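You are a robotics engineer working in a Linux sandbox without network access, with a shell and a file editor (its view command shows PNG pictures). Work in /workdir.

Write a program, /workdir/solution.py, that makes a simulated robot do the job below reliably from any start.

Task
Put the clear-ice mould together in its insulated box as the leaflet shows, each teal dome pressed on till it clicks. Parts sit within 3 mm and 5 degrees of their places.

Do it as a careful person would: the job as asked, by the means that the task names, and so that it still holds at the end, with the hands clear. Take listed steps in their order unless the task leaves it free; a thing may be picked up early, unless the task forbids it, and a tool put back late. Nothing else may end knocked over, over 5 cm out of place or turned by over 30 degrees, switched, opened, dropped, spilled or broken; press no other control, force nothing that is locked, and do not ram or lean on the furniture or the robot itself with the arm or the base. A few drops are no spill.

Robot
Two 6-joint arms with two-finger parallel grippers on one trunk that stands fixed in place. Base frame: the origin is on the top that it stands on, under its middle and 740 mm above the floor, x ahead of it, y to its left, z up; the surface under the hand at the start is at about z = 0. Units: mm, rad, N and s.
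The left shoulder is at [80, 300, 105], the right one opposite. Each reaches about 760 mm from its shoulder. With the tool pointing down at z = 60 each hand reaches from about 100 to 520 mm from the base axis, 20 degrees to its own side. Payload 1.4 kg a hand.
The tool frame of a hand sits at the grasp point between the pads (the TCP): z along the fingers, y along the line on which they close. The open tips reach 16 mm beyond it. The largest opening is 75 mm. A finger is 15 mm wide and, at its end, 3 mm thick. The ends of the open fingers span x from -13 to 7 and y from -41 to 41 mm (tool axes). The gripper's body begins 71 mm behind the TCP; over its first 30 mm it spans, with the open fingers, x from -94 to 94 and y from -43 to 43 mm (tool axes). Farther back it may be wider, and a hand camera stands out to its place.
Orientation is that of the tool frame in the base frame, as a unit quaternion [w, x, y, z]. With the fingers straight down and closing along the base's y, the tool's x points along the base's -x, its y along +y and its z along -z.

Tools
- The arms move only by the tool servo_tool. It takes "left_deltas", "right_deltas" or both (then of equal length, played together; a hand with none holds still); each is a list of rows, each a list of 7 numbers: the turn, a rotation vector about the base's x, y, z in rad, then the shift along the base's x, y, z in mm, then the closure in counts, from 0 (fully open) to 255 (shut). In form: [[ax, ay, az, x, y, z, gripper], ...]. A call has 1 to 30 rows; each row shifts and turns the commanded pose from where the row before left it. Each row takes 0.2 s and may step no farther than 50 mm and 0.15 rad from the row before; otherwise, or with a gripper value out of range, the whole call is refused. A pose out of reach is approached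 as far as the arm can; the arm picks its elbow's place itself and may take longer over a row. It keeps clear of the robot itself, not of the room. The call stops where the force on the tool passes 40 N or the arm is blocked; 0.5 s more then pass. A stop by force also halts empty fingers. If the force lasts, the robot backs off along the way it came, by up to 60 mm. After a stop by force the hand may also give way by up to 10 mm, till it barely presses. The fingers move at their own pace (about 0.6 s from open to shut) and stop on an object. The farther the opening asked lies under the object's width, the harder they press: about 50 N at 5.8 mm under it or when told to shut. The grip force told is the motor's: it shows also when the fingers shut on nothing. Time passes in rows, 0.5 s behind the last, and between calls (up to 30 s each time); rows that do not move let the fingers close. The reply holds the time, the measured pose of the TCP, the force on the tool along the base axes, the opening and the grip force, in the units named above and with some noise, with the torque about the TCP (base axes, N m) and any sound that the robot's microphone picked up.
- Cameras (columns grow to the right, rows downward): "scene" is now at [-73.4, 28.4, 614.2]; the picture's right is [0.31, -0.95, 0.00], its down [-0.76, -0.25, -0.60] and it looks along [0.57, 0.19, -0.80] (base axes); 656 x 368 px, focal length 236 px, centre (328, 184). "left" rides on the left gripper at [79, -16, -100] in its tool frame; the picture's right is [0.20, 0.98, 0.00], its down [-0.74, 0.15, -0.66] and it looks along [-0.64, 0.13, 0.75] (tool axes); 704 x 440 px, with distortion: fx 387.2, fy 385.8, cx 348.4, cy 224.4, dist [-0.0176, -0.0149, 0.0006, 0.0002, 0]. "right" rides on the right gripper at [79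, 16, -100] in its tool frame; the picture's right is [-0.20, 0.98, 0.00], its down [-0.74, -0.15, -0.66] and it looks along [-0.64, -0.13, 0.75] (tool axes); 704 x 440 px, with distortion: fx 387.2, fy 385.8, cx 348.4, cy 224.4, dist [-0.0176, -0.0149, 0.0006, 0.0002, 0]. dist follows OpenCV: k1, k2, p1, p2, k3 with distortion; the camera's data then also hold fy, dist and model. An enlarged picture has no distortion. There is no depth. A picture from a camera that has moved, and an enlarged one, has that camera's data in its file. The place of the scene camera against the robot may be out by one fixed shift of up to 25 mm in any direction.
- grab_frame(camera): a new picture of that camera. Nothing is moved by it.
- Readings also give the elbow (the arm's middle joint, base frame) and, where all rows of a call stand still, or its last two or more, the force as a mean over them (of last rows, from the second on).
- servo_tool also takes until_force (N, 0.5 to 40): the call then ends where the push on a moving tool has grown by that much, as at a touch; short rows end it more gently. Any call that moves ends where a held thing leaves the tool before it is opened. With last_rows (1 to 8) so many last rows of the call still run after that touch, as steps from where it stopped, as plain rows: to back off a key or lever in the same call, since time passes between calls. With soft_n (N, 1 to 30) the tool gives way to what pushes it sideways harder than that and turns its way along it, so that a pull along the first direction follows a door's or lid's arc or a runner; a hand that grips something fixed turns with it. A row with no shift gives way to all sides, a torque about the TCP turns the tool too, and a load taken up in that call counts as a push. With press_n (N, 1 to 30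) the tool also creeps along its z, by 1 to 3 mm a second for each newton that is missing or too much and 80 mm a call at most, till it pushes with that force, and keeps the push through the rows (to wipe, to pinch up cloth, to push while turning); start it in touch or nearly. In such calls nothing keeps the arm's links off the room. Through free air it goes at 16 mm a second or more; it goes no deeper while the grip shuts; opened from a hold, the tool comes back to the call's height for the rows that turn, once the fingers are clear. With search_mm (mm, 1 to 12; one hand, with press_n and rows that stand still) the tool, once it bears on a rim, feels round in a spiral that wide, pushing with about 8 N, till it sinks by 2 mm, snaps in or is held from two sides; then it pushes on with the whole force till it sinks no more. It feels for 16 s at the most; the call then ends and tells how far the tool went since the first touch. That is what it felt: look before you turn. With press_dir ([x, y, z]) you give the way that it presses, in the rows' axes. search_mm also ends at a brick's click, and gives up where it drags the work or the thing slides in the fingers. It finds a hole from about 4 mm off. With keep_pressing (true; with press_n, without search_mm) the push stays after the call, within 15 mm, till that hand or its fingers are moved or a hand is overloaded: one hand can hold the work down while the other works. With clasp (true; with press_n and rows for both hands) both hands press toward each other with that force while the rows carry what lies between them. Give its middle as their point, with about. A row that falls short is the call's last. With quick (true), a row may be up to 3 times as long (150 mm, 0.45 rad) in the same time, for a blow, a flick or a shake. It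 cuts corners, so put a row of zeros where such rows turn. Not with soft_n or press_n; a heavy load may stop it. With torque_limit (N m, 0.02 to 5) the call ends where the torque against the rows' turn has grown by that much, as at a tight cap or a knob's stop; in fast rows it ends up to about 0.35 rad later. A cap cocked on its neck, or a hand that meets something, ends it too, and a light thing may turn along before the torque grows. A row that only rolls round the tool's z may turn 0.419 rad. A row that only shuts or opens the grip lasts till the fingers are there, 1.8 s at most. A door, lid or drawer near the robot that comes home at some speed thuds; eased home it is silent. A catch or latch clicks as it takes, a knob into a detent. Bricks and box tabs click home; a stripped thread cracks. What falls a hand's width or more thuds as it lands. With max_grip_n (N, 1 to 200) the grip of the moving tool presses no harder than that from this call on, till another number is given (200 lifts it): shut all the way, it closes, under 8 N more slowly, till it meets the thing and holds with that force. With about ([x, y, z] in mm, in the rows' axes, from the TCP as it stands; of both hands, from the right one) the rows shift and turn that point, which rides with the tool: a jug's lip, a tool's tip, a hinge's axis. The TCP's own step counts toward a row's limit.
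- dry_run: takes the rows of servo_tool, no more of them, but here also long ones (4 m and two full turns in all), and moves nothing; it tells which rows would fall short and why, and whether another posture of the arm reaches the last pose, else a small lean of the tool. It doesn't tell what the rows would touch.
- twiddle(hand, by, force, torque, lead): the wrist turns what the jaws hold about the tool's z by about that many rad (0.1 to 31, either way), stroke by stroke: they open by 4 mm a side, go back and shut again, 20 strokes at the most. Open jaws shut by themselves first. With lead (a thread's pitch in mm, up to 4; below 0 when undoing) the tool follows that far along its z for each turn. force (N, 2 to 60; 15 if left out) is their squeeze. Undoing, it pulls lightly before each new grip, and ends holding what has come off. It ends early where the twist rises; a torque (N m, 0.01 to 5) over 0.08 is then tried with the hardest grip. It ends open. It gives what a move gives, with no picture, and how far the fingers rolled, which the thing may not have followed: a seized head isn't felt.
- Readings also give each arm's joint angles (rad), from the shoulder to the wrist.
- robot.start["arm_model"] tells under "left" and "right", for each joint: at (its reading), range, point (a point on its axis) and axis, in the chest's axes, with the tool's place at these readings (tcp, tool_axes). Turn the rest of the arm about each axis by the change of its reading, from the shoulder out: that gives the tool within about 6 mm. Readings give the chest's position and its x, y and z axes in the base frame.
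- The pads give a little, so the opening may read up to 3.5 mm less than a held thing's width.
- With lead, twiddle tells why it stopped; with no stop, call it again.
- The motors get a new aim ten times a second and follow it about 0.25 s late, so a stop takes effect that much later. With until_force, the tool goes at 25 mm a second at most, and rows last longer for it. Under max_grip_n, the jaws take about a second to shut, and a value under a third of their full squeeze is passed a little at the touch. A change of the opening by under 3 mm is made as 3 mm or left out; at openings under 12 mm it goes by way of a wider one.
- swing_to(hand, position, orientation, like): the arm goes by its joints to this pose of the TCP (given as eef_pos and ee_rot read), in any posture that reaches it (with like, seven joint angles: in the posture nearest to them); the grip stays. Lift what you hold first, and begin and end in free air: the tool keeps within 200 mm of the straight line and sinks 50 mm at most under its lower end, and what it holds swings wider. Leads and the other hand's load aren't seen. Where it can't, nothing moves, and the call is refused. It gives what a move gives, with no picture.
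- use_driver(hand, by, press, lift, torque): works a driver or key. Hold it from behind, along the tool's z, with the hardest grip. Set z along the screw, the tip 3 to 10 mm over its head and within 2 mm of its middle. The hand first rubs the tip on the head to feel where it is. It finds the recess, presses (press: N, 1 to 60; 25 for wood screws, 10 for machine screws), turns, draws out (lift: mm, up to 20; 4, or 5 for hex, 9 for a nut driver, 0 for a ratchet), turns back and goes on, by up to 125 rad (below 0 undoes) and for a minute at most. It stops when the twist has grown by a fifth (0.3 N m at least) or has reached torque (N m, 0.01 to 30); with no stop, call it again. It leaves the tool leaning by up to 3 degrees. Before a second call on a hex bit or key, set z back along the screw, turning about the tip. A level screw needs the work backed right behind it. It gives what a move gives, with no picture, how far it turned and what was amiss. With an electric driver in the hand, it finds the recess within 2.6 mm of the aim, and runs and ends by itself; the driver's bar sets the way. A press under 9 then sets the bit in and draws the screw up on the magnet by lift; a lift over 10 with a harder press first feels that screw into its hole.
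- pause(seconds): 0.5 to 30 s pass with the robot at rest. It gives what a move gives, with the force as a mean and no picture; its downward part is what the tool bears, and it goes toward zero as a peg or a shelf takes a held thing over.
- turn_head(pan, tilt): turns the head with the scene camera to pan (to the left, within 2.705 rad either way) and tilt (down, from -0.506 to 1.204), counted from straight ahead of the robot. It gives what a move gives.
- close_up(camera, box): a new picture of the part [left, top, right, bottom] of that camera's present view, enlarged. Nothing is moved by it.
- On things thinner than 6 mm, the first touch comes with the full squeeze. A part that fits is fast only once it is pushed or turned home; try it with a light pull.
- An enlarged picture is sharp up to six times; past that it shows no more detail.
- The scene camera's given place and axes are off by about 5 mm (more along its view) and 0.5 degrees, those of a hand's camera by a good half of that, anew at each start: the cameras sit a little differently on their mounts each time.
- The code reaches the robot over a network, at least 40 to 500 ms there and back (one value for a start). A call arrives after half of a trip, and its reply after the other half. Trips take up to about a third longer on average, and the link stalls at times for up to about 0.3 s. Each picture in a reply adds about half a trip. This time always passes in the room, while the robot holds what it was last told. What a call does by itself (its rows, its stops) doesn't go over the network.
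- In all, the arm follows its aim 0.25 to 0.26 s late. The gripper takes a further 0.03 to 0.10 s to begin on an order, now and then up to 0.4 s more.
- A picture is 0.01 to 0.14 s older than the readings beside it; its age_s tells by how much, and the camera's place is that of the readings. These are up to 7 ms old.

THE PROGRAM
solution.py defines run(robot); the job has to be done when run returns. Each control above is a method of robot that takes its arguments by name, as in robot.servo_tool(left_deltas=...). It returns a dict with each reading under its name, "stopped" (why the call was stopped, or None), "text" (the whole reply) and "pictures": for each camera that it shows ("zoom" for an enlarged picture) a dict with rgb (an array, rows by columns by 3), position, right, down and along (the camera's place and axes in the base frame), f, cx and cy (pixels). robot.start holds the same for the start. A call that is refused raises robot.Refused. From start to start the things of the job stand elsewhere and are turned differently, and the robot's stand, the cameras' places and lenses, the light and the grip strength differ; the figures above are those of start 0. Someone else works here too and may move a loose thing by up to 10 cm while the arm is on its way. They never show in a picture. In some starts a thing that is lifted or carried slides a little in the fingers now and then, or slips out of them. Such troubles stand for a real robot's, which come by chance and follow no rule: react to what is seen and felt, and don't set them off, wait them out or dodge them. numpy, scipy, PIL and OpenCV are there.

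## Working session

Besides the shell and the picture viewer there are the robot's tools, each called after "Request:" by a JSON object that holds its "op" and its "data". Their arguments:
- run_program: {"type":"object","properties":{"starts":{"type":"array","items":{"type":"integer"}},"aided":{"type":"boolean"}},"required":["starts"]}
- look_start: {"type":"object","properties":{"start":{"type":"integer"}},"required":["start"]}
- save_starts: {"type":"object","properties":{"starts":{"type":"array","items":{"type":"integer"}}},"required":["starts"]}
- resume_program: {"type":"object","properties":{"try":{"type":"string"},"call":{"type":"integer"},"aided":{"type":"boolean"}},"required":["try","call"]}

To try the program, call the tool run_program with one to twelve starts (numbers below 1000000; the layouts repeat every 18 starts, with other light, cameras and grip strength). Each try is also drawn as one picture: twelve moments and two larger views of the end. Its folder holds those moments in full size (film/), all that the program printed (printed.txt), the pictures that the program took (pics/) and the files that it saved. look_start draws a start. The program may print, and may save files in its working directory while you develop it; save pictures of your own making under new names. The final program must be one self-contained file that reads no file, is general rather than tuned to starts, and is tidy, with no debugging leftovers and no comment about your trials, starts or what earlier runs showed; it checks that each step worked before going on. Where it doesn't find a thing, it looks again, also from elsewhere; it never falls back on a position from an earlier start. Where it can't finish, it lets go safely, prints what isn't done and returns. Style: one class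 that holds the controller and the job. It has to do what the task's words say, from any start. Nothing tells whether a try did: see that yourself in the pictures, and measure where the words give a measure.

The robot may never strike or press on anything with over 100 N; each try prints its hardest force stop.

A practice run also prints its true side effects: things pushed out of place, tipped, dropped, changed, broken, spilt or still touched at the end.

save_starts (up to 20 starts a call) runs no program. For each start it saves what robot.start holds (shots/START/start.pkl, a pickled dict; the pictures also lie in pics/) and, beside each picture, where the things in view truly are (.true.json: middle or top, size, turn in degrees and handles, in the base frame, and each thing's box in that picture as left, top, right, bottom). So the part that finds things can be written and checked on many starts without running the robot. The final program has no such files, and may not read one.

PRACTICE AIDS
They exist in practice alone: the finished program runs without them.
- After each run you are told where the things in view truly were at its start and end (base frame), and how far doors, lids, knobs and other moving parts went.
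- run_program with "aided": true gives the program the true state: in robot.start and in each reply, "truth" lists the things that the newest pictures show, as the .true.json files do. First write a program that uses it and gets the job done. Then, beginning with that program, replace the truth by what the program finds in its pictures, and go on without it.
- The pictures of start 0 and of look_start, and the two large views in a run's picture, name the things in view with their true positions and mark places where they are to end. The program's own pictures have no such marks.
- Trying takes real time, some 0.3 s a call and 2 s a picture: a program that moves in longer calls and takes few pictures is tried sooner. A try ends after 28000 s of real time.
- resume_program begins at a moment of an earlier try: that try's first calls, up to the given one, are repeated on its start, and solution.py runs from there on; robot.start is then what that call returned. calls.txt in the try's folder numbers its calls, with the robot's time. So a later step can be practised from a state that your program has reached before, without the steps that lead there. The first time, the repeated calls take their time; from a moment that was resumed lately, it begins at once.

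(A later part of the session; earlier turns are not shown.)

```bash
cd /workdir; wc -l src/*.py; cat dev/mk.py; cat dev/tail.py; cat dev/ed.py; cat dev/sum.sh dev/seg.sh
```

```text
  193 src/a_kin.py
  197 src/b_shapes.py
  248 src/c_vision.py
   84 src/d_parts.py
  831 src/e_job.py
 1553 total
"""mk.py [stop=kind] [resume=path] [final]"""
import sys,glob,zlib,base64
o=dict(a.split('=') if '=' in a else (a,1) for a in sys.argv[1:])
s=''.join(open(f).read() for f in sorted(glob.glob('/workdir/src/[a-z]_*.py')))
if 'final' not in o:
    res=base64.b64encode(zlib.compress(open(o['resume'],'rb').read())).decode() if 'resume' in o else ''
    s+='\nSTOP=%r\nRESUME=%r\n'%(o.get('stop',''),res)+open('/workdir/dev/tail.py').read()
    if 'extra' in o: s+=open(o['extra']).read()
compile(s,'solution.py','exec'); open('/workdir/solution.py','w').write(s)


# ======== dev harness
import pickle, time, traceback, copy, os, zlib, base64
np.set_printoptions(precision=1, suppress=True, linewidth=200)
import warnings; warnings.simplefilter('ignore')
LIMIT = 800
class Proxy:
    over = False
    def __init__(s, robot, job):
        s.r, s.job, s.n, s.start, s.Refused, s.t, s.truth = robot, job, 0, robot.start, robot.Refused, 0, {}
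    def __getattr__(s, name):
        def call(**kw):
            if s.n > LIMIT and not s.over:
                s.over = True; raise RuntimeError('dev call limit')
            r = getattr(s.r, name)(**kw); s.n += 1; s.t = r.get('time_s', s.t); s.last = r
            extra = [l for l in r['text'].split('\n') if l and not l.startswith(('time_s', 'left_', 'right_', 'chest', 'head pan', 'stops so far', 'left joints', 'right joints'))]
            if name in ('servo_tool', 'swing_to') and (extra or r['stopped']): s.job.note('  !!', name, r['stopped'], ' / '.join(extra)[:300])
            if 'truth' in r and name in ('grab_frame', 'close_up'): s.truth = r['truth']
            return r
        return call
def brief(T):
    return '(%.1f %.1f %.1f|%.1f %.1f %.1f)' % (*T[:3, 3], *np.degrees(Rotation.from_matrix(T[:3, :3]).as_euler('xyz')))
class Dev(MouldBuilder):
    def __init__(s, robot):
        s.f = open('log.txt', 'w'); s.moves = []; s.k = 0; s.t0 = time.time(); s.drawn = None
        p = Proxy(robot, s)
        if RESUME:
            s.robot = p; st = pickle.loads(zlib.decompress(base64.b64decode(RESUME))); s.restore(st); s.read(robot.start)
        else: super().__init__(p)
    def note(s, *a):
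        print('[%d %.0f]' % (s.robot.n, s.robot.t), *a, file=s.f, flush=True)
    def state(s):
        st = copy.deepcopy({k: v for k, v in s.__dict__.items() if k not in ('f', 'moves', 'k', 't0', 'robot', 'drawn', 'overviews', 'clutter', 'fits')}, {id(k): k.name for k in (BOX, *[x[0] for x in STEPS])})
        st['overviews'] = {k: Record(**{**v.__dict__, 'rgb': None, 'planes': {}, 'arms': []}) for k, v in s.overviews.items() if k == 'start'}
        return st
    def restore(s, st):
        kinds = {k.name: k for k in (BOX, *[x[0] for x in STEPS])}
        for b in st['bodies']: b.kind = kinds[b.kind]
        s.__dict__.update(st); s.clutter = np.full((1, 1, 1), 1e3); s.map_clutter = lambda: None
    def send(s, hand, path, force=0 * Z):
        a = s.arms[hand]; q0 = a.q.copy(); r = super().send(hand, path, force)
        cq = inverse(hand, a.command); e = forward(hand, a.q)[0][:3, 3] - forward(hand, path[-1])[0][:3, 3]
        s.moves.append(dict(n=s.robot.n, hand=hand, q0=q0, path=np.array(path), q=a.q.copy(), cmd=cq, force=force if force.any() else None, F=a.force))
        s.note('    move', hand[0], len(path), brief(s.where(a.load)) if a.load else 'z %.1f' % s.tool(hand)[2, 3], 'e', e, 'eq', np.round((a.q - path[-1]) * 1e3).astype(int), 'F', np.round(a.force).astype(int), 'gap', a.gap, '' if not force.any() else 'push %.0f' % norm(force))
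        return r
    def flush(s):
        if s.drawn: cv2.imwrite('o%03d.jpg' % s.drawn[2], s.drawn[1][..., ::-1], [1, 90])
    def save(s, pic, body):
        if not s.drawn or s.drawn[0] is not pic:
            s.flush(); s.k += 1; s.drawn = (pic, pic.rgb.copy(), s.k)
            cv2.imwrite('p%03d.png' % s.k, pic.rgb[..., ::-1])
        if body.index and not os.path.exists('s%03d_%d.pkl' % (s.k, body.index.start)):
            pickle.dump((s.state(), Record(**{**pic.__dict__, 'rgb': None, 'planes': {}}), [b is body for b in s.bodies].index(True)), open('s%03d_%d.pkl' % (s.k, body.index.start), 'wb'))
    def mark(s, f, r):
        for p, h in zip(f.trace.uv, f.trace.hit): cv2.circle(s.drawn[1], tuple(np.round(p).astype(int).tolist()), 1, ((0, 255, 0) if r else (255, 255, 0)) if h else (255, 0, 0), 1)
    fits = None
    def fit(s, pic, body, *a):
        s.save(pic, body); f = super().fit(pic, body, *a)
        if s.fits is None: s.note('  o%03d' % s.k, pic.camera, body.kind.name, 'trial %.2f hits %d of %d' % (f.share, f.hits, f.points), brief(f.T) if f.share else '')
        else: s.fits.append(f)
        return f
    def take_in(s, f, *a):
        if s.fits is None: s.note('  FOUND', brief(f.T)); s.mark(f, True)
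        else: f.taken = True
        super().take_in(f, *a)
    def track(s, pic, body, *a, **k):
        s.fits = []; r = super().track(pic, body, *a, **k); fits, s.fits = s.fits, None
        f = next((g for g in fits if hasattr(g, 'taken')), fits[0])
        if f.share: s.mark(f, r)
        name = getattr(body.kind, 'name', 'fingers')
        s.note('  o%03d' % s.k, pic.camera, name, 'held' if body.hand else '', ('OK' if f is fits[0] else 'WIDE') if r else 'FAIL', '/'.join('%.2f' % g.share for g in fits), '%d of %d' % (f.hits, f.points), 'u2 %.1f d %s %s' % (f.u @ f.u, np.degrees(f.root @ f.u)[:3], (f.root @ f.u)[3:]) if f.share else '', brief(s.where(body)) if r and body.index else '')
        return r
    def map_clutter(s):
        super().map_clutter(); np.save('clutter%d.npy' % s.robot.n, s.clutter.astype(np.float16))
    def grip(s, hand, opening, **o):
        z = s.tool(hand)[2, 3]; super().grip(hand, opening, **o); s.note('    grip', opening, 'gap', s.arms[hand].gap, 'dz %.1f' % (s.tool(hand)[2, 3] - z))
    def plan(s, kind, seats):
        pickle.dump(s.state(), open('state_%d.pkl' % s.robot.n, 'wb'))
        if kind.name == STOP: raise RuntimeError('dev stop')
        p = super().plan(kind, seats)
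        s.note('PLAN', kind.name, p.hand, 'tilt %.0f' % np.degrees(np.arccos(-(p.part.T @ p.hold)[2, 2])), 'grip', apply(p.hold, PAD), 'cost %.1f' % p.cost, brief(p.part.T), '->', brief(s.seat_pose(p.seat)))
        if not p.seat.final: s.note('NOTE detour')
        if lean(p.part.T) > .3: s.note('NOTE fallen')
        return p
    def seated(s, part, seat, hand=None):
        r = super().seated(part, seat, hand); o = part.T is not None and inv(s.seat_pose(seat)) @ part.T
        s.note('SEATED' if hand else 'INSPECT', r, '(%.1f %.1f %.1f|%.1f)' % (*o[:3, 3], np.degrees(lean(o))) if part.T is not None else 'unseen')
        return r
    def carry(s, m):
        try: return super().carry(m)
        except InterruptedError as e:
            s.note('NOTE SLIP', s.robot.n, brief(s.where(m.part))); raise
def _wrap(name):
    def f(s, *a, **k):
        r = getattr(super(Dev, s), name)(*a, **k); s.note(name.upper(), r)
        return r
    setattr(Dev, name, f)
for _n in ('take_hold', 'put', 'lower', 'press', 'survey', 'let_go'):
    if hasattr(MouldBuilder, _n): _wrap(_n)
def run(robot):
    j = Dev(robot)
    if RESUME: j.survey = lambda: None
    try: j.run()
    except Exception:
        j.note(traceback.format_exc()); print(traceback.format_exc()[-200:])
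    j.flush(); pickle.dump(j.moves, open('moves.pkl', 'wb'))
    print('calls', j.robot.n, 'robot s', j.robot.t, 'real s', round(time.time() - j.t0))
A,B,C,D,J,T=['/workdir/'+f for f in('src/a_kin.py','src/b_shapes.py','src/c_vision.py','src/d_parts.py','src/e_job.py','dev/tail.py')]
def sub(f,a,b,n=1):
    s=open(f).read(); assert s.count(a)>=1,(f,a); open(f,'w').write(s.replace(a,b) if n==0 else s.replace(a,b,n))
def cut(f,a,b,new):
    s=open(f).read(); i=s.index(a); j=s.index(b,i) if b else len(s); open(f,'w').write(s[:i]+new+s[j:])
#!/bin/bash
# compact per-part summary of a run
for d in /workdir/runs/$1*; do echo "== $(basename $d)"; python3 - $d <<'P'
import sys,re
out=[];cur=''
for l in open(sys.argv[1]+'/log.txt'):
    m=re.match(r'\[(\d+) (\d+)\] +(.*)',l)
    if not m:
        if 'Error' in l: cur+=' '+l.strip()
        continue
    n,t,s=m.groups()
    if s.startswith('PLAN'):
        out.append(cur); g=re.match(r'PLAN (.*) (left|right) tilt (\S+)',s); cur='%s %s %s%s:'%(n,g[1][:5].strip(),g[2][0],g[3])
    elif s.startswith('TAKE_HOLD F'): cur+=' nopick'
    elif s.startswith('LOWER F'): cur+=' LOWER-F@'+n
    elif s.startswith('PRESS F'): cur+=' PRESS-F@'+n
    elif s.startswith('SEATED'): cur+=' '+s[7:].replace('True ','').replace('-0.0','0').replace('0.0','0')
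    elif s.startswith('!!'): snd=re.search(r'heard: ([^/]*)',s); cur+=' !'+(snd[1].strip() if snd else '')+(s[14:75] if not s.startswith('!! servo_tool None heard') else ''); want=bool(snd)
    elif s.startswith('move') and 'push' in s and cur.endswith('snap'): cur+='@'+s.split('push ')[1]
    elif s.startswith('INSPECT F'): cur+=' '+s
    elif s.startswith('NOTE'): cur+=' '+s[5:]
out.append(cur+' end@%s %ss'%(n,t)); print('\n'.join(out[1:]))
P
done
#!/bin/bash
awk -F'[][ ]' -v a=$2 -v b=$3 '$2>=a && $2<=b' /workdir/runs/$1*/log.txt | sed 's/-0\.0/0/g; s/ \+/ /g; s/\[ /[/g' | cut -c1-${4:-150}
```

```bash
cd /workdir; sed -n 1,420p src/e_job.py
```

```text
# ---------------------------------------------------------------- the controller and the job

# An arm's errors in the filter, and how large they may be.
OFFSET, PLAY, BACKLASH, SAG, BASE, TOOL, DRIFT, MOUNT = (slice(6 * i, 6 * i + 6) for i in range(8))
ARM_DOUBT = np.r_[[.015] * 3, .055, .035, .035, [.0012] * 6, [.0015] * 6, 0, .005, .005, .02, .02, 0, [.01] * 3, [6] * 3, [.02] * 3, [3] * 3,
                  [.002] * 3, [.5] * 3, [.004] * 3, 1.7, 1.7, 3]
PICTURE_DOUBT = np.array([.0004, .0004, .0006, .08, .08, .2])
GRIP_DOUBT = np.array([.012, .03, .008, 1.2, .3, 1.2])
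SLIDE_DOUBT = np.array([.004, .05, .003, 2, .1, 2])
UNSEATED_DOUBT = np.array([.04, .04, .02, 4, 4, 4])
NUDGE_DOUBT = np.array([0, 0, .002, .4, .4, 0])
DEAD_BAND = np.array([.0018, .0015, .002, .0018, .002, .0025])
LIFTS = [(0, 0), (.15, 0), (.3, 0), (.5, 0), (.75, 0), (0, .3), (.2, .25), (.4, .4), (0, .6), (.7, .5)]
PARKS = np.array([(1.05, -.35, .25, -.25, 0, 0), (.1, .3, -.3, -.2, 0, 0), (1.8, .3, -.3, -.2, 0, 0)])
SPOTS = [(420, 300), (260, 0), (260, 500), (420, 620), (540, 0), (420, -300), (200, -200)]      # where the hands look for things
ARM_BASES = [(*shoulder(hand)[:2], 0, *size) for hand in SIDE for size in ((38, 102, 3, 65), (0, 0, 63, 127))]
PRESS = 32                  # the hardest push on a dome
DETOUR = 4                  # the cost of putting a part down on the way
MOVES = 30                  # the most that are tried in all


def level(T):
    """The frame at a pose's origin that has the base's axes, as seen from that pose."""
    return pose(T[:3, :3].T)


def on_table(body, across, turn):
    return np.array([.002, .002, turn * (not body.kind.round or lean(body.T) > .3), across, across, .3])


class MouldBuilder:
    def __init__(self, robot):
        self.robot, self.bodies, self.arms, self.cleared, self.setbacks, self.clicks = robot, [], {}, [], [], 0
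        self.x, self.P = np.zeros(0), np.zeros((0, 0))
        self.scene = self.allot([.01] * 3 + [13] * 3)
        self.box = self.holder = None
        self.overviews, self.known, self.clutter = {}, [], np.full((1, 1, 1), 1e3)
        for hand in SIDE:
            limits = (np.array(robot.start['arm_model'][hand]['range'])[[0, 1, 3, 4, 5, 6]].T - JOINT_ZERO) * JOINT_SIGN[hand]
            self.arms[hand] = Record(errors=self.allot(ARM_DOUBT), low=limits.min(0), high=limits.max(0), q=None, command=None,
                                     aim=None, opening=75, gap=75, load=None, parked=None, anchored=False)
            self.arms[hand].low[2] = -1.22
            self.x[self.arms[hand].errors][BACKLASH] = -.002 * np.array([1, 0, 0, .5, 1, .7])
        self.read(robot.start)
        for hand, arm in self.arms.items():
            arm.command, arm.aim = forward(hand, arm.q)[0], arm.q

    # ------------------------------------------------------------ the filter

    def allot(self, doubt):
        n = len(self.x)
        self.x, self.P = np.r_[self.x, np.zeros(len(doubt))], np.pad(self.P, (0, len(doubt)))
        self.P[n:, n:] = np.diag(np.square(doubt))
        return slice(n, len(self.x))

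    def add_body(self, kind):
        self.bodies.append(Record(kind=kind, T=None, hand=None, seat=None, index=self.allot(np.ones(6))))
        return self.bodies[-1]

    def riders(self, body):
        return [body] + [rider for other in self.bodies if other.seat and other.seat.on is body for rider in self.riders(other)]

    def loosen(self, body, doubt, frame=np.eye(4)):
        """Adds to the doubt about a body's pose. What rides on it moves with it."""
        root = np.zeros((len(self.x), 6))
        for rider in self.riders(body):
            root[rider.index] = adjoint(inv(rider.T) @ body.T @ frame) * doubt
        self.P += root @ root.T

    def reset(self, body, T, doubt, frame=np.eye(4)):
        body.T, self.P[body.index], self.P[:, body.index] = T, 0, 0
        self.loosen(body, doubt, frame)

    def attach(self, part, seat):
        """Takes a part to lie in a seat, within its play."""
        part.T, part.seat = self.seat_pose(seat), seat
        carried = adjoint(inv(part.T) @ seat.on.T)
        self.P[part.index] = carried @ self.P[seat.on.index]
        self.P[:, part.index] = self.P[:, seat.on.index] @ carried.T
        self.loosen(part, part.kind.play)

    def unsettle(self):
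        """After a touch, the box may have been nudged and its parts shifted within their play."""
        self.loosen(self.box, NUDGE_DOUBT)
        for part in self.riders(self.box)[1:]:
            self.attach(part, part.seat)

    def read(self, reply):
        """Takes in the readings. What an arm's model does not explain is forgotten as the arm moves on."""
        for hand, arm in self.arms.items():
            q = (np.array(reply[hand + '_joint angles'])[[0, 1, 3, 4, 5, 6]] - JOINT_ZERO) * JOINT_SIGN[hand]
            T, points, axes = forward(hand, q)
            J = np.cross(axes, T[:3, 3] - points)
            q += np.linalg.solve(J @ J.T + 200 ** 2 * np.eye(6), J @ (reply[hand + '_eef_pos'] - T[:3, 3]))
            step = np.zeros(6) if arm.q is None else q - arm.q
            keep = np.ones(len(ARM_DOUBT))
            keep[PLAY] = np.exp(-np.maximum(np.abs(step) - .0008, 0) / .003)
            keep[DRIFT] = np.exp(-max(norm(step) - .003, 0) / .6)
            F, k = np.diag(keep), arm.errors
            F[PLAY, BACKLASH] = np.diag((1 - keep[PLAY]) * np.sign(step))
            self.x[k], self.P[k] = F @ self.x[k], F @ self.P[k]
            self.P[:, k] = self.P[:, k] @ F.T
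            self.P[k, k] += np.diag((1 - keep ** 2) * ARM_DOUBT ** 2)
            arm.q, arm.gap, arm.force = q, reply[hand + '_finger_gap'], np.array(reply[hand + '_contact_force'])

    def tool_model(self, hand, q):
        """Where the tool truly is at these readings."""
        e = self.x[self.arms[hand].errors]
        T = forward(hand, q + e[OFFSET] + e[PLAY] + e[SAG] * gravity_load(*forward(hand, q)))[0]
        return shift(shoulder(hand)) @ twist(e[BASE]) @ shift(-shoulder(hand)) @ T @ twist(e[TOOL] + e[DRIFT])

    def postures(self, hand, T):
        """The readings at which the tool truly has these poses."""
        aim = T
        for _ in range(4):
            aim = T @ inv(self.tool_model(hand, inverse(hand, aim))) @ aim
        return inverse(hand, aim)

    def tool(self, hand):
        return self.tool_model(hand, self.arms[hand].q)

    def where(self, body):
        return self.tool(body.hand) @ body.T if body.hand else body.T

    def tool_slopes(self, hand):
        """The tool's twist for a change in each of the filter's numbers."""
        arm, J = self.arms[hand], np.zeros((6, len(self.x)))
        T, points, axes = forward(hand, arm.q)
        own = J[:, arm.errors]
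        own[:, OFFSET] = own[:, PLAY] = np.r_[axes.T, np.cross(points, axes).T]
        own[:, SAG] = own[:, OFFSET] * gravity_load(T, points, axes)
        own[:, BASE] = adjoint(shift(shoulder(hand)))
        own[:, TOOL] = own[:, DRIFT] = adjoint(self.tool(hand))
        return J

    def camera(self, pic):
        """The camera's true pose, and its twist for a change in each of the filter's numbers."""
        if pic.camera == 'scene':
            e, J = self.x[self.scene], np.zeros((6, len(self.x)))
            T = shift(e[3:]) @ pic.told @ pose(rot(e[:3]))
            J[:, self.scene] = np.c_[adjoint(T)[:, :3], np.eye(6)[:, 3:]]
            return T, J
        k, J = self.arms[pic.camera].errors, self.tool_slopes(pic.camera)
        T = self.tool(pic.camera) @ camera_mount(pic.camera) @ twist(self.x[k][MOUNT])
        J[:, k][:, MOUNT] = adjoint(T)
        return T, J

    def arm_solids(self, camera):
        """What hides things from a camera of the arms, in the base frame."""
        solids = []
        for hand, arm in self.arms.items():
            solids += moved(self.tool(hand), gripper_solids(arm.gap))
            if hand != camera:
                solids += moved(self.tool(hand), [block((30, 110), (-40, 40), (-135, -88)), block((-85, 0), (-40, 40), (-200, -100))])
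                centres = link_spheres(forward(hand, arm.q)[1])
                solids += [hull(np.concatenate([c + corners(*[(-32, 32)] * 3) for c in centres[[i, j]]])) for i, j in ((0, 3), (3, 7), (7, 8))]
        return solids

    def cover(self, pic, body):
        """The solids that may hide a body, in the base frame."""
        solids = [s for other in self.bodies if other is not body and other.T is not None
                  and norm(self.where(other)[:3, 3] - self.where(body)[:3, 3]) < 300
                  for s in moved(self.where(other), other.kind.form.solids)]
        if body.kind.foot and not body.hand and body.seat is None:
            solids += moved(body.T, [block((-130, 130), (-90, 90), (-6, 14.5))])
        return solids + self.arm_solids(pic.camera)

    def fit(self, pic, body, form=None):
        """Fits a body to a picture, and leaves the filter as it is."""
        camera, J = self.camera(pic)
        T = self.where(body)
        H = adjoint(inv(T)) @ ((self.tool_slopes(body.hand) if body.hand else 0) - J)
        if body.index:
            H[:, body.index] += np.eye(6)
        noise = adjoint(inv(T) @ pose(camera[:3, :3], T[:3, 3])) * PICTURE_DOUBT
        cover = moved(inv(camera), self.cover(pic, body)) if body.index else []
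        fit = fit_outline(pic, form or body.kind.form, inv(camera) @ T, H @ self.P @ H.T + noise @ noise.T, cover)
        if fit.share:
            fit.gain = self.P @ H.T @ inv(fit.root).T
            fit.T = T @ twist(fit.gain[body.index] @ fit.u) if body.index else T
        return fit

    def take_in(self, fit, trust=1.):
        """With little trust the estimate follows the fit, but keeps enough doubt for a finer search."""
        self.x += fit.gain @ fit.u
        self.P -= fit.gain @ (np.eye(6) - inv(np.eye(6) + trust * fit.information)) @ fit.gain.T
        for body in self.bodies:
            if body.T is not None:
                body.T = body.T @ twist(self.x[body.index])
            self.x[body.index] = 0

    def track(self, pic, body, least=.52):
        """Takes in what a picture shows of a body, and tells whether it was seen. If much of its outline is missing,
        it may have slid or been pushed, so it is tried farther off."""
        fit = self.fit(pic, body)
        if body.index and fit.share < .75 and fit.points > 25:
            before = self.P.copy()
            if body.hand:
                self.loosen(body, 3 * SLIDE_DOUBT, inv(body.T) @ shift(PAD))
            elif body.seat:
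                self.loosen(body, UNSEATED_DOUBT)
            else:
                self.loosen(body, on_table(body, *body.kind.sought) / 2, level(body.T))
            wide = self.fit(pic, body)
            if wide.share > max(.65, fit.share + .15) and wide.hits > 1.2 * fit.hits:
                fit = wide
            else:
                self.P = before
        if fit.share >= least:
            self.take_in(fit)
        return fit.share >= least

    # ------------------------------------------------------------ looking

    def shoot(self, camera):
        """A new picture. The wait lets the arm come to rest, as a picture is older than its readings."""
        time.sleep(.15)
        return picture(camera, self.robot.grab_frame(camera=camera)['pictures'][camera])

    def enlarge(self, pic, *bodies, margin=15):
        """A new picture of the part of a camera's view that holds these bodies."""
        points = np.concatenate([apply(inv(self.camera(pic)[0]) @ self.where(b), extent(b.kind, margin)) for b in bodies])
        uv = np.clip(project(pic, points), 0, pic.size)
        half = pic.size / 2 * np.clip((np.ptp(uv, axis=0) / pic.size).max(), 1 / 6, 1)
        middle = np.clip((uv.min(0) + uv.max(0)) / 2, half, pic.size - half)
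        reply = self.robot.close_up(camera=pic.camera, box=[int(v) for v in np.r_[middle - half, middle + half]])
        return picture(pic.camera, reply['pictures']['zoom'])

    def look(self, camera, *bodies, least=.52):
        """Tracks the bodies in one new picture, and tells whether any of the first was seen, and whether the last was."""
        pic = self.enlarge(self.overviews['start'], *bodies) if camera == 'scene' else self.shoot(camera)
        seen = [self.track(pic, body, least) for body in bodies]
        return np.array([any(seen[:-1]), seen[-1]])

    def calibrate_camera(self, pic):
        self.track(pic, Record(kind=Record(form=finger_shape(75)), T=np.eye(4), hand=pic.camera, index=None), least=.4)

    def calibrate_arm(self, hand):
        """Finds an arm's errors from two views of the box. A view that does not fit well is left out."""
        views = 0
        for roll in (-.7, .7, 0, -1.2, 1.2):
            if views < 2 and self.view(hand, apply(self.box.T, (0, 0, 60)), 330, roll):
                pic = self.shoot(hand)
                self.calibrate_camera(pic)
                before = self.x.copy(), self.P.copy(), self.box.T
                for trust in (1e-4, 1e-3, 0):
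                    fit = self.fit(pic, self.box, BOX.whole)
                    if fit.share:
                        self.take_in(fit, trust)
                if fit.share > .68 and self.track(pic, self.box):
                    views += 1
                else:
                    self.x, self.P, self.box.T = before

    def loose(self, kind):
        return [b for b in self.bodies if b.kind is kind and b.seat is None and b.T is not None and not b.hand]

    def missing(self, kind):
        return kind.count - sum(b.kind is kind and b.T is not None for b in self.bodies)

    def guesses(self, pic, kind):
        if kind is not LONG:
            return blobs(pic, self.camera(pic)[0], kind, 7)
        shorts = [b.T for b in self.loose(SHORT)]
        if len(shorts) < 2:
            return []
        way = shorts[1][:3, 3] - shorts[0][:3, 3]
        self.holder = pose(spin(Z, np.arctan2(way[1], way[0])), shorts[0][:3, 3] + way / 2)
        away = np.sign(self.holder[:3, 1] @ (self.holder[:3, 3] - self.box.T[:3, 3]))
        return [self.holder @ shift(row * away * 36.2 * Y) for row in (1, 2, -1, -2)]

    def suppose(self, body, T):
        body.T = T
        self.reset(body, T, on_table(body, *body.kind.sought), level(T) @ shift(body.kind.middle * (T[:3, 2] - Z)))

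    def search(self, pic, kind):
        """Looks in a picture for the things of a kind that are not known yet, standing or fallen over."""
        eye = self.camera(pic)[0][:3, 3]
        for T in self.guesses(pic, kind):
            others = [b for b in self.bodies if b.T is not None and not b.hand and (b.kind is kind or b.kind is BOX)]
            known = any(outside(apply(inv(b.T), T[:3, 3]), *b.kind.footprint) < (22 if b.kind is SHORT else 8) for b in others)
            if known or not self.missing(kind):
                continue
            body = next((b for b in self.bodies if b.kind is kind and b.T is None), None) or self.add_body(kind)
            self.suppose(body, T)
            near, fits = self.enlarge(pic, body, margin=25), []
            for rest in [np.eye(4)] + kind.fallen:
                lower = kind.middle - apply(rest, kind.middle * Z)[2]
                self.suppose(body, shift((T[:3, 3] - eye) * (1, 1, 0) * lower / eye[2]) @ T @ rest)
                fits.append(self.fit(near, body))
                if fits[0].share > .9:
                    break
            fit = max(fits, key=lambda fit: fit.hits * fit.share ** 2)
            if fit.share > .45:
                self.suppose(body, fit.T)
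                fit = self.fit(near, body)
            whole = len(trace(near, kind.form, inv(self.camera(near)[0]) @ body.T, []).uv)
            if fit.share > kind.least and fit.hits > kind.least * whole / 2:
                self.take_in(fit)
                self.known.append(hull(apply(body.T, extent(kind, kind.blur + 6))))
            else:
                body.T = None

    def find(self, *kinds, postures=len(PARKS), spots=SPOTS):
        """Looks for all things of these kinds: from the head, from the head with the arms elsewhere, then with the hands."""
        known = len(self.known)
        for posture in range(postures):
            if any(map(self.missing, kinds)):
                self.park(*SIDE, posture=posture)
                self.keep_overview(posture, self.shoot('scene'))
                for kind in filter(self.missing, kinds):
                    self.search(self.overviews[posture], kind)
        for x, y in spots:
            hand = 'left' if y > 0 else 'right'
            if any(map(self.missing, kinds)) and self.view(hand, (x, y, 0), 380):
                pic = self.shoot(hand)
                for kind in filter(self.missing, kinds):
                    self.search(pic, kind)
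        if len(self.known) > known:
            self.map_clutter()

    def keep_overview(self, name, pic):
        self.overviews[name], pic.arms = pic, self.arm_solids('scene')

    def map_clutter(self):
        """Maps what else lies on the table: whatever the overviews show that is neither table, arm nor part."""
        self.clutter = distance_field(carve([(pic, self.camera(pic)[0], pic.arms + self.known) for pic in self.overviews.values()]))

    def view(self, hand, point, distance, roll=0.):
        """Brings a hand's camera to look at a point."""
        mount = camera_mount(hand)
        R = tool_turn(np.arange(0, 2 * np.pi, .2)[:, None], np.radians(np.arange(-30, 30, 6))).reshape(-1, 3, 3)
        self.park(other_hand(hand))
        q = self.postures(hand, pose(R, point - R @ apply(mount, distance * unit((0, -.25, 1)))))
        cost = self.strain(hand, q) + 3 * self.crowding(hand, q, self.obstacles(), 75, 30).max(0) + (q[:, 5] - roll) ** 2 / 2
        return cost.min() < 6 and self.travel(hand, q[cost.argmin()], 75)

    # ------------------------------------------------------------ room to move

    def obstacles(self, without=None, more=()):
        """What stands on the table, as upright blocks."""
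        rows = [(0, 0, 0, 0, 0, 40, 700)]                                                       # the head's mast
        if self.box:
            rows.append((self.box.T[0, 3] + 220, self.box.T[1, 3], 0, 110, 150, 0, 300))       # the leaflet behind the box
        placed = [(b.kind, b.T) for b in self.bodies if b.T is not None and not b.hand and b is not without]
        for kind, T in placed + list(more):
            if kind.round and lean(T) > .3:
                T = shift(apply(T, kind.middle * Z) - kind.height / 2 * Z)
            rows += [(*apply(T, (x, y, 0))[:2], heading(T), a, b, r, T[2, 3] + top) for x, y, a, b, r, top in kind.bulk]
        return np.array(rows)

    def crowding(self, hand, q, obstacles, gap, wary=0., load=None):
        """How near these postures come to what is known, and to the clutter: 1 at a touch, and falling off with the clearance."""
        spheres = hand_spheres(hand, gap)
        if load:
            points = apply(load.T, extent(load.kind, 0))
            spheres = np.r_[spheres, np.c_[points, np.tile((2, 4), (len(points), 1))]]
        told, joints, _ = forward(hand, q)
        links, other = link_spheres(joints), other_hand(hand)
        radius, soft = np.r_[spheres[:, 3:], np.tile((42, 15), (5, 1))].T
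        true, told = (np.concatenate([apply(T, spheres[:, :3]), links[:, 4:]], 1) for T in (self.tool_model(hand, q), told))
        room, own = np.minimum(true[..., 2], clearance(true, obstacles)), clearance(told, ARM_BASES)
        for centre in np.r_[link_spheres(forward(other, self.arms[other].q)[1]), apply(self.tool(other), [(0, 0, -30), (50, 0, -100), (-44, 0, -90)])]:
            own = np.minimum(own, norm(told - centre) - 75)
        for i in range(3):
            own[:, :-5] = np.minimum(own[:, :-5], norm(told[:, :-5] - links[:, i, None]) - 35)
        clutter = ndimage.map_coordinates(self.clutter, np.moveaxis(true - VOXELS[0, 0, 0], -1, 0) / CELL, order=1, mode='nearest')
        depth = np.array([np.maximum((radius - room) / (soft + wary), (radius - own) / (soft + wary + 8)),
                          (radius - clutter) / (soft + wary + 8)]).max(2)
        return np.exp(np.minimum(depth, 0)) + np.maximum(depth, 0)

    def strain(self, hand, q):
        arm = self.arms[hand]
        margin = np.minimum(q - arm.low - np.eye(6)[2] * .2, arm.high - q)
        cost = np.exp(-margin / .12).sum(-1) * 3 + .3 * q[..., 4] ** 4 + .04 * q[..., 5] ** 2
        return np.where((margin > .045).all(-1) & (np.abs(q[..., 4]) < 1.25), cost, np.inf)

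    def rate(self, hand, kind, T, obstacles, route=None):
        """The cost of each turn of a part at T and each hold on it: to take it there, or to bring it there by a route."""
        holds = (kind.turns[:, None] @ kind.grips).reshape(-1, 4, 4)
        tools, tight = T @ holds, route or self.in_box(T)
        if route:
            ready = shift(route[0][1] * Z) @ T @ route[0][0] @ holds
            stops = [T @ route[-1][0] @ holds if kind is CUP else tools, ready, backed(ready, 20)]
        else:
            stops = [tools] + [backed(tools, back, kind.foot) for back in (35, 70)]
        tilt = np.arccos(np.clip(-tools[:, 2, 2], -1, 1))
        cost = np.where((tilt < 1.15) & (np.abs(tools[:, 2, 1]) < .12), 0, np.inf)
        for stop in stops:
            i = np.flatnonzero(np.isfinite(cost))
            q = self.postures(hand, stop[i])
            strain = self.strain(hand, q)
            if route is DOME.route and stop is tools:
                strain = np.maximum(strain, self.strain(hand, q + yielding(hand, q, -12 * Z))) + np.maximum(PRESS - hardest_press(hand, q), 0) / 4
            fine = np.isfinite(strain)
            crowding, clutter = self.crowding(hand, q[fine], obstacles, kind.release if tight else kind.opening)
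            strain[fine] += np.where(crowding < 1, 3 * crowding, np.inf) + 4.5 * clutter
            cost[i] = np.maximum(cost[i], strain)
        for failed in (tool for h, tool in self.setbacks if h == hand):
            cost += (norm((tools - failed)[:, :3, 3]) < 30) * (1.5 + 2 * (norm((tools - failed)[:, :3, :3].reshape(-1, 9)) < .4))
        cost += tilt ** 2 / 2 + 2 * np.maximum(tilt - .55, 0)
        return cost.reshape(len(kind.turns), -1) + (apply(kind.grips, [PAD])[:, 0, 0] / 90) ** 2

    def in_box(self, T):
        return outside(apply(inv(self.box.T), T[:3, 3]), *BOX.footprint) < 0

    # ------------------------------------------------------------ moving

    def send(self, hand, path, force=0 * Z):
        """Leads the joints through a path. A moving joint's aim runs ahead of it by its friction, and further if it
        has stalled; the others are relieved. With a force, the aims lie beyond by as much as the joints yield to it."""
        arm, rows = self.arms[hand], []
        last, lead, aim = arm.q, arm.aim - arm.q - DROOP, arm.q + DROOP
        for q in [*path, path[-1]]:
            way = np.sign(q - last) * (np.abs(q - last) > DEAD_BAND)
            friction = FRICTION + LOAD_FRICTION * np.abs(gravity_load(*forward(hand, q)))
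            lead = np.where(way, way * (friction + .8 * np.clip(lead * way - friction, 0, .8 * friction)), lead)
            aim, last = np.where(way, q + DROOP + lead, aim), np.where(way, q, last)
```

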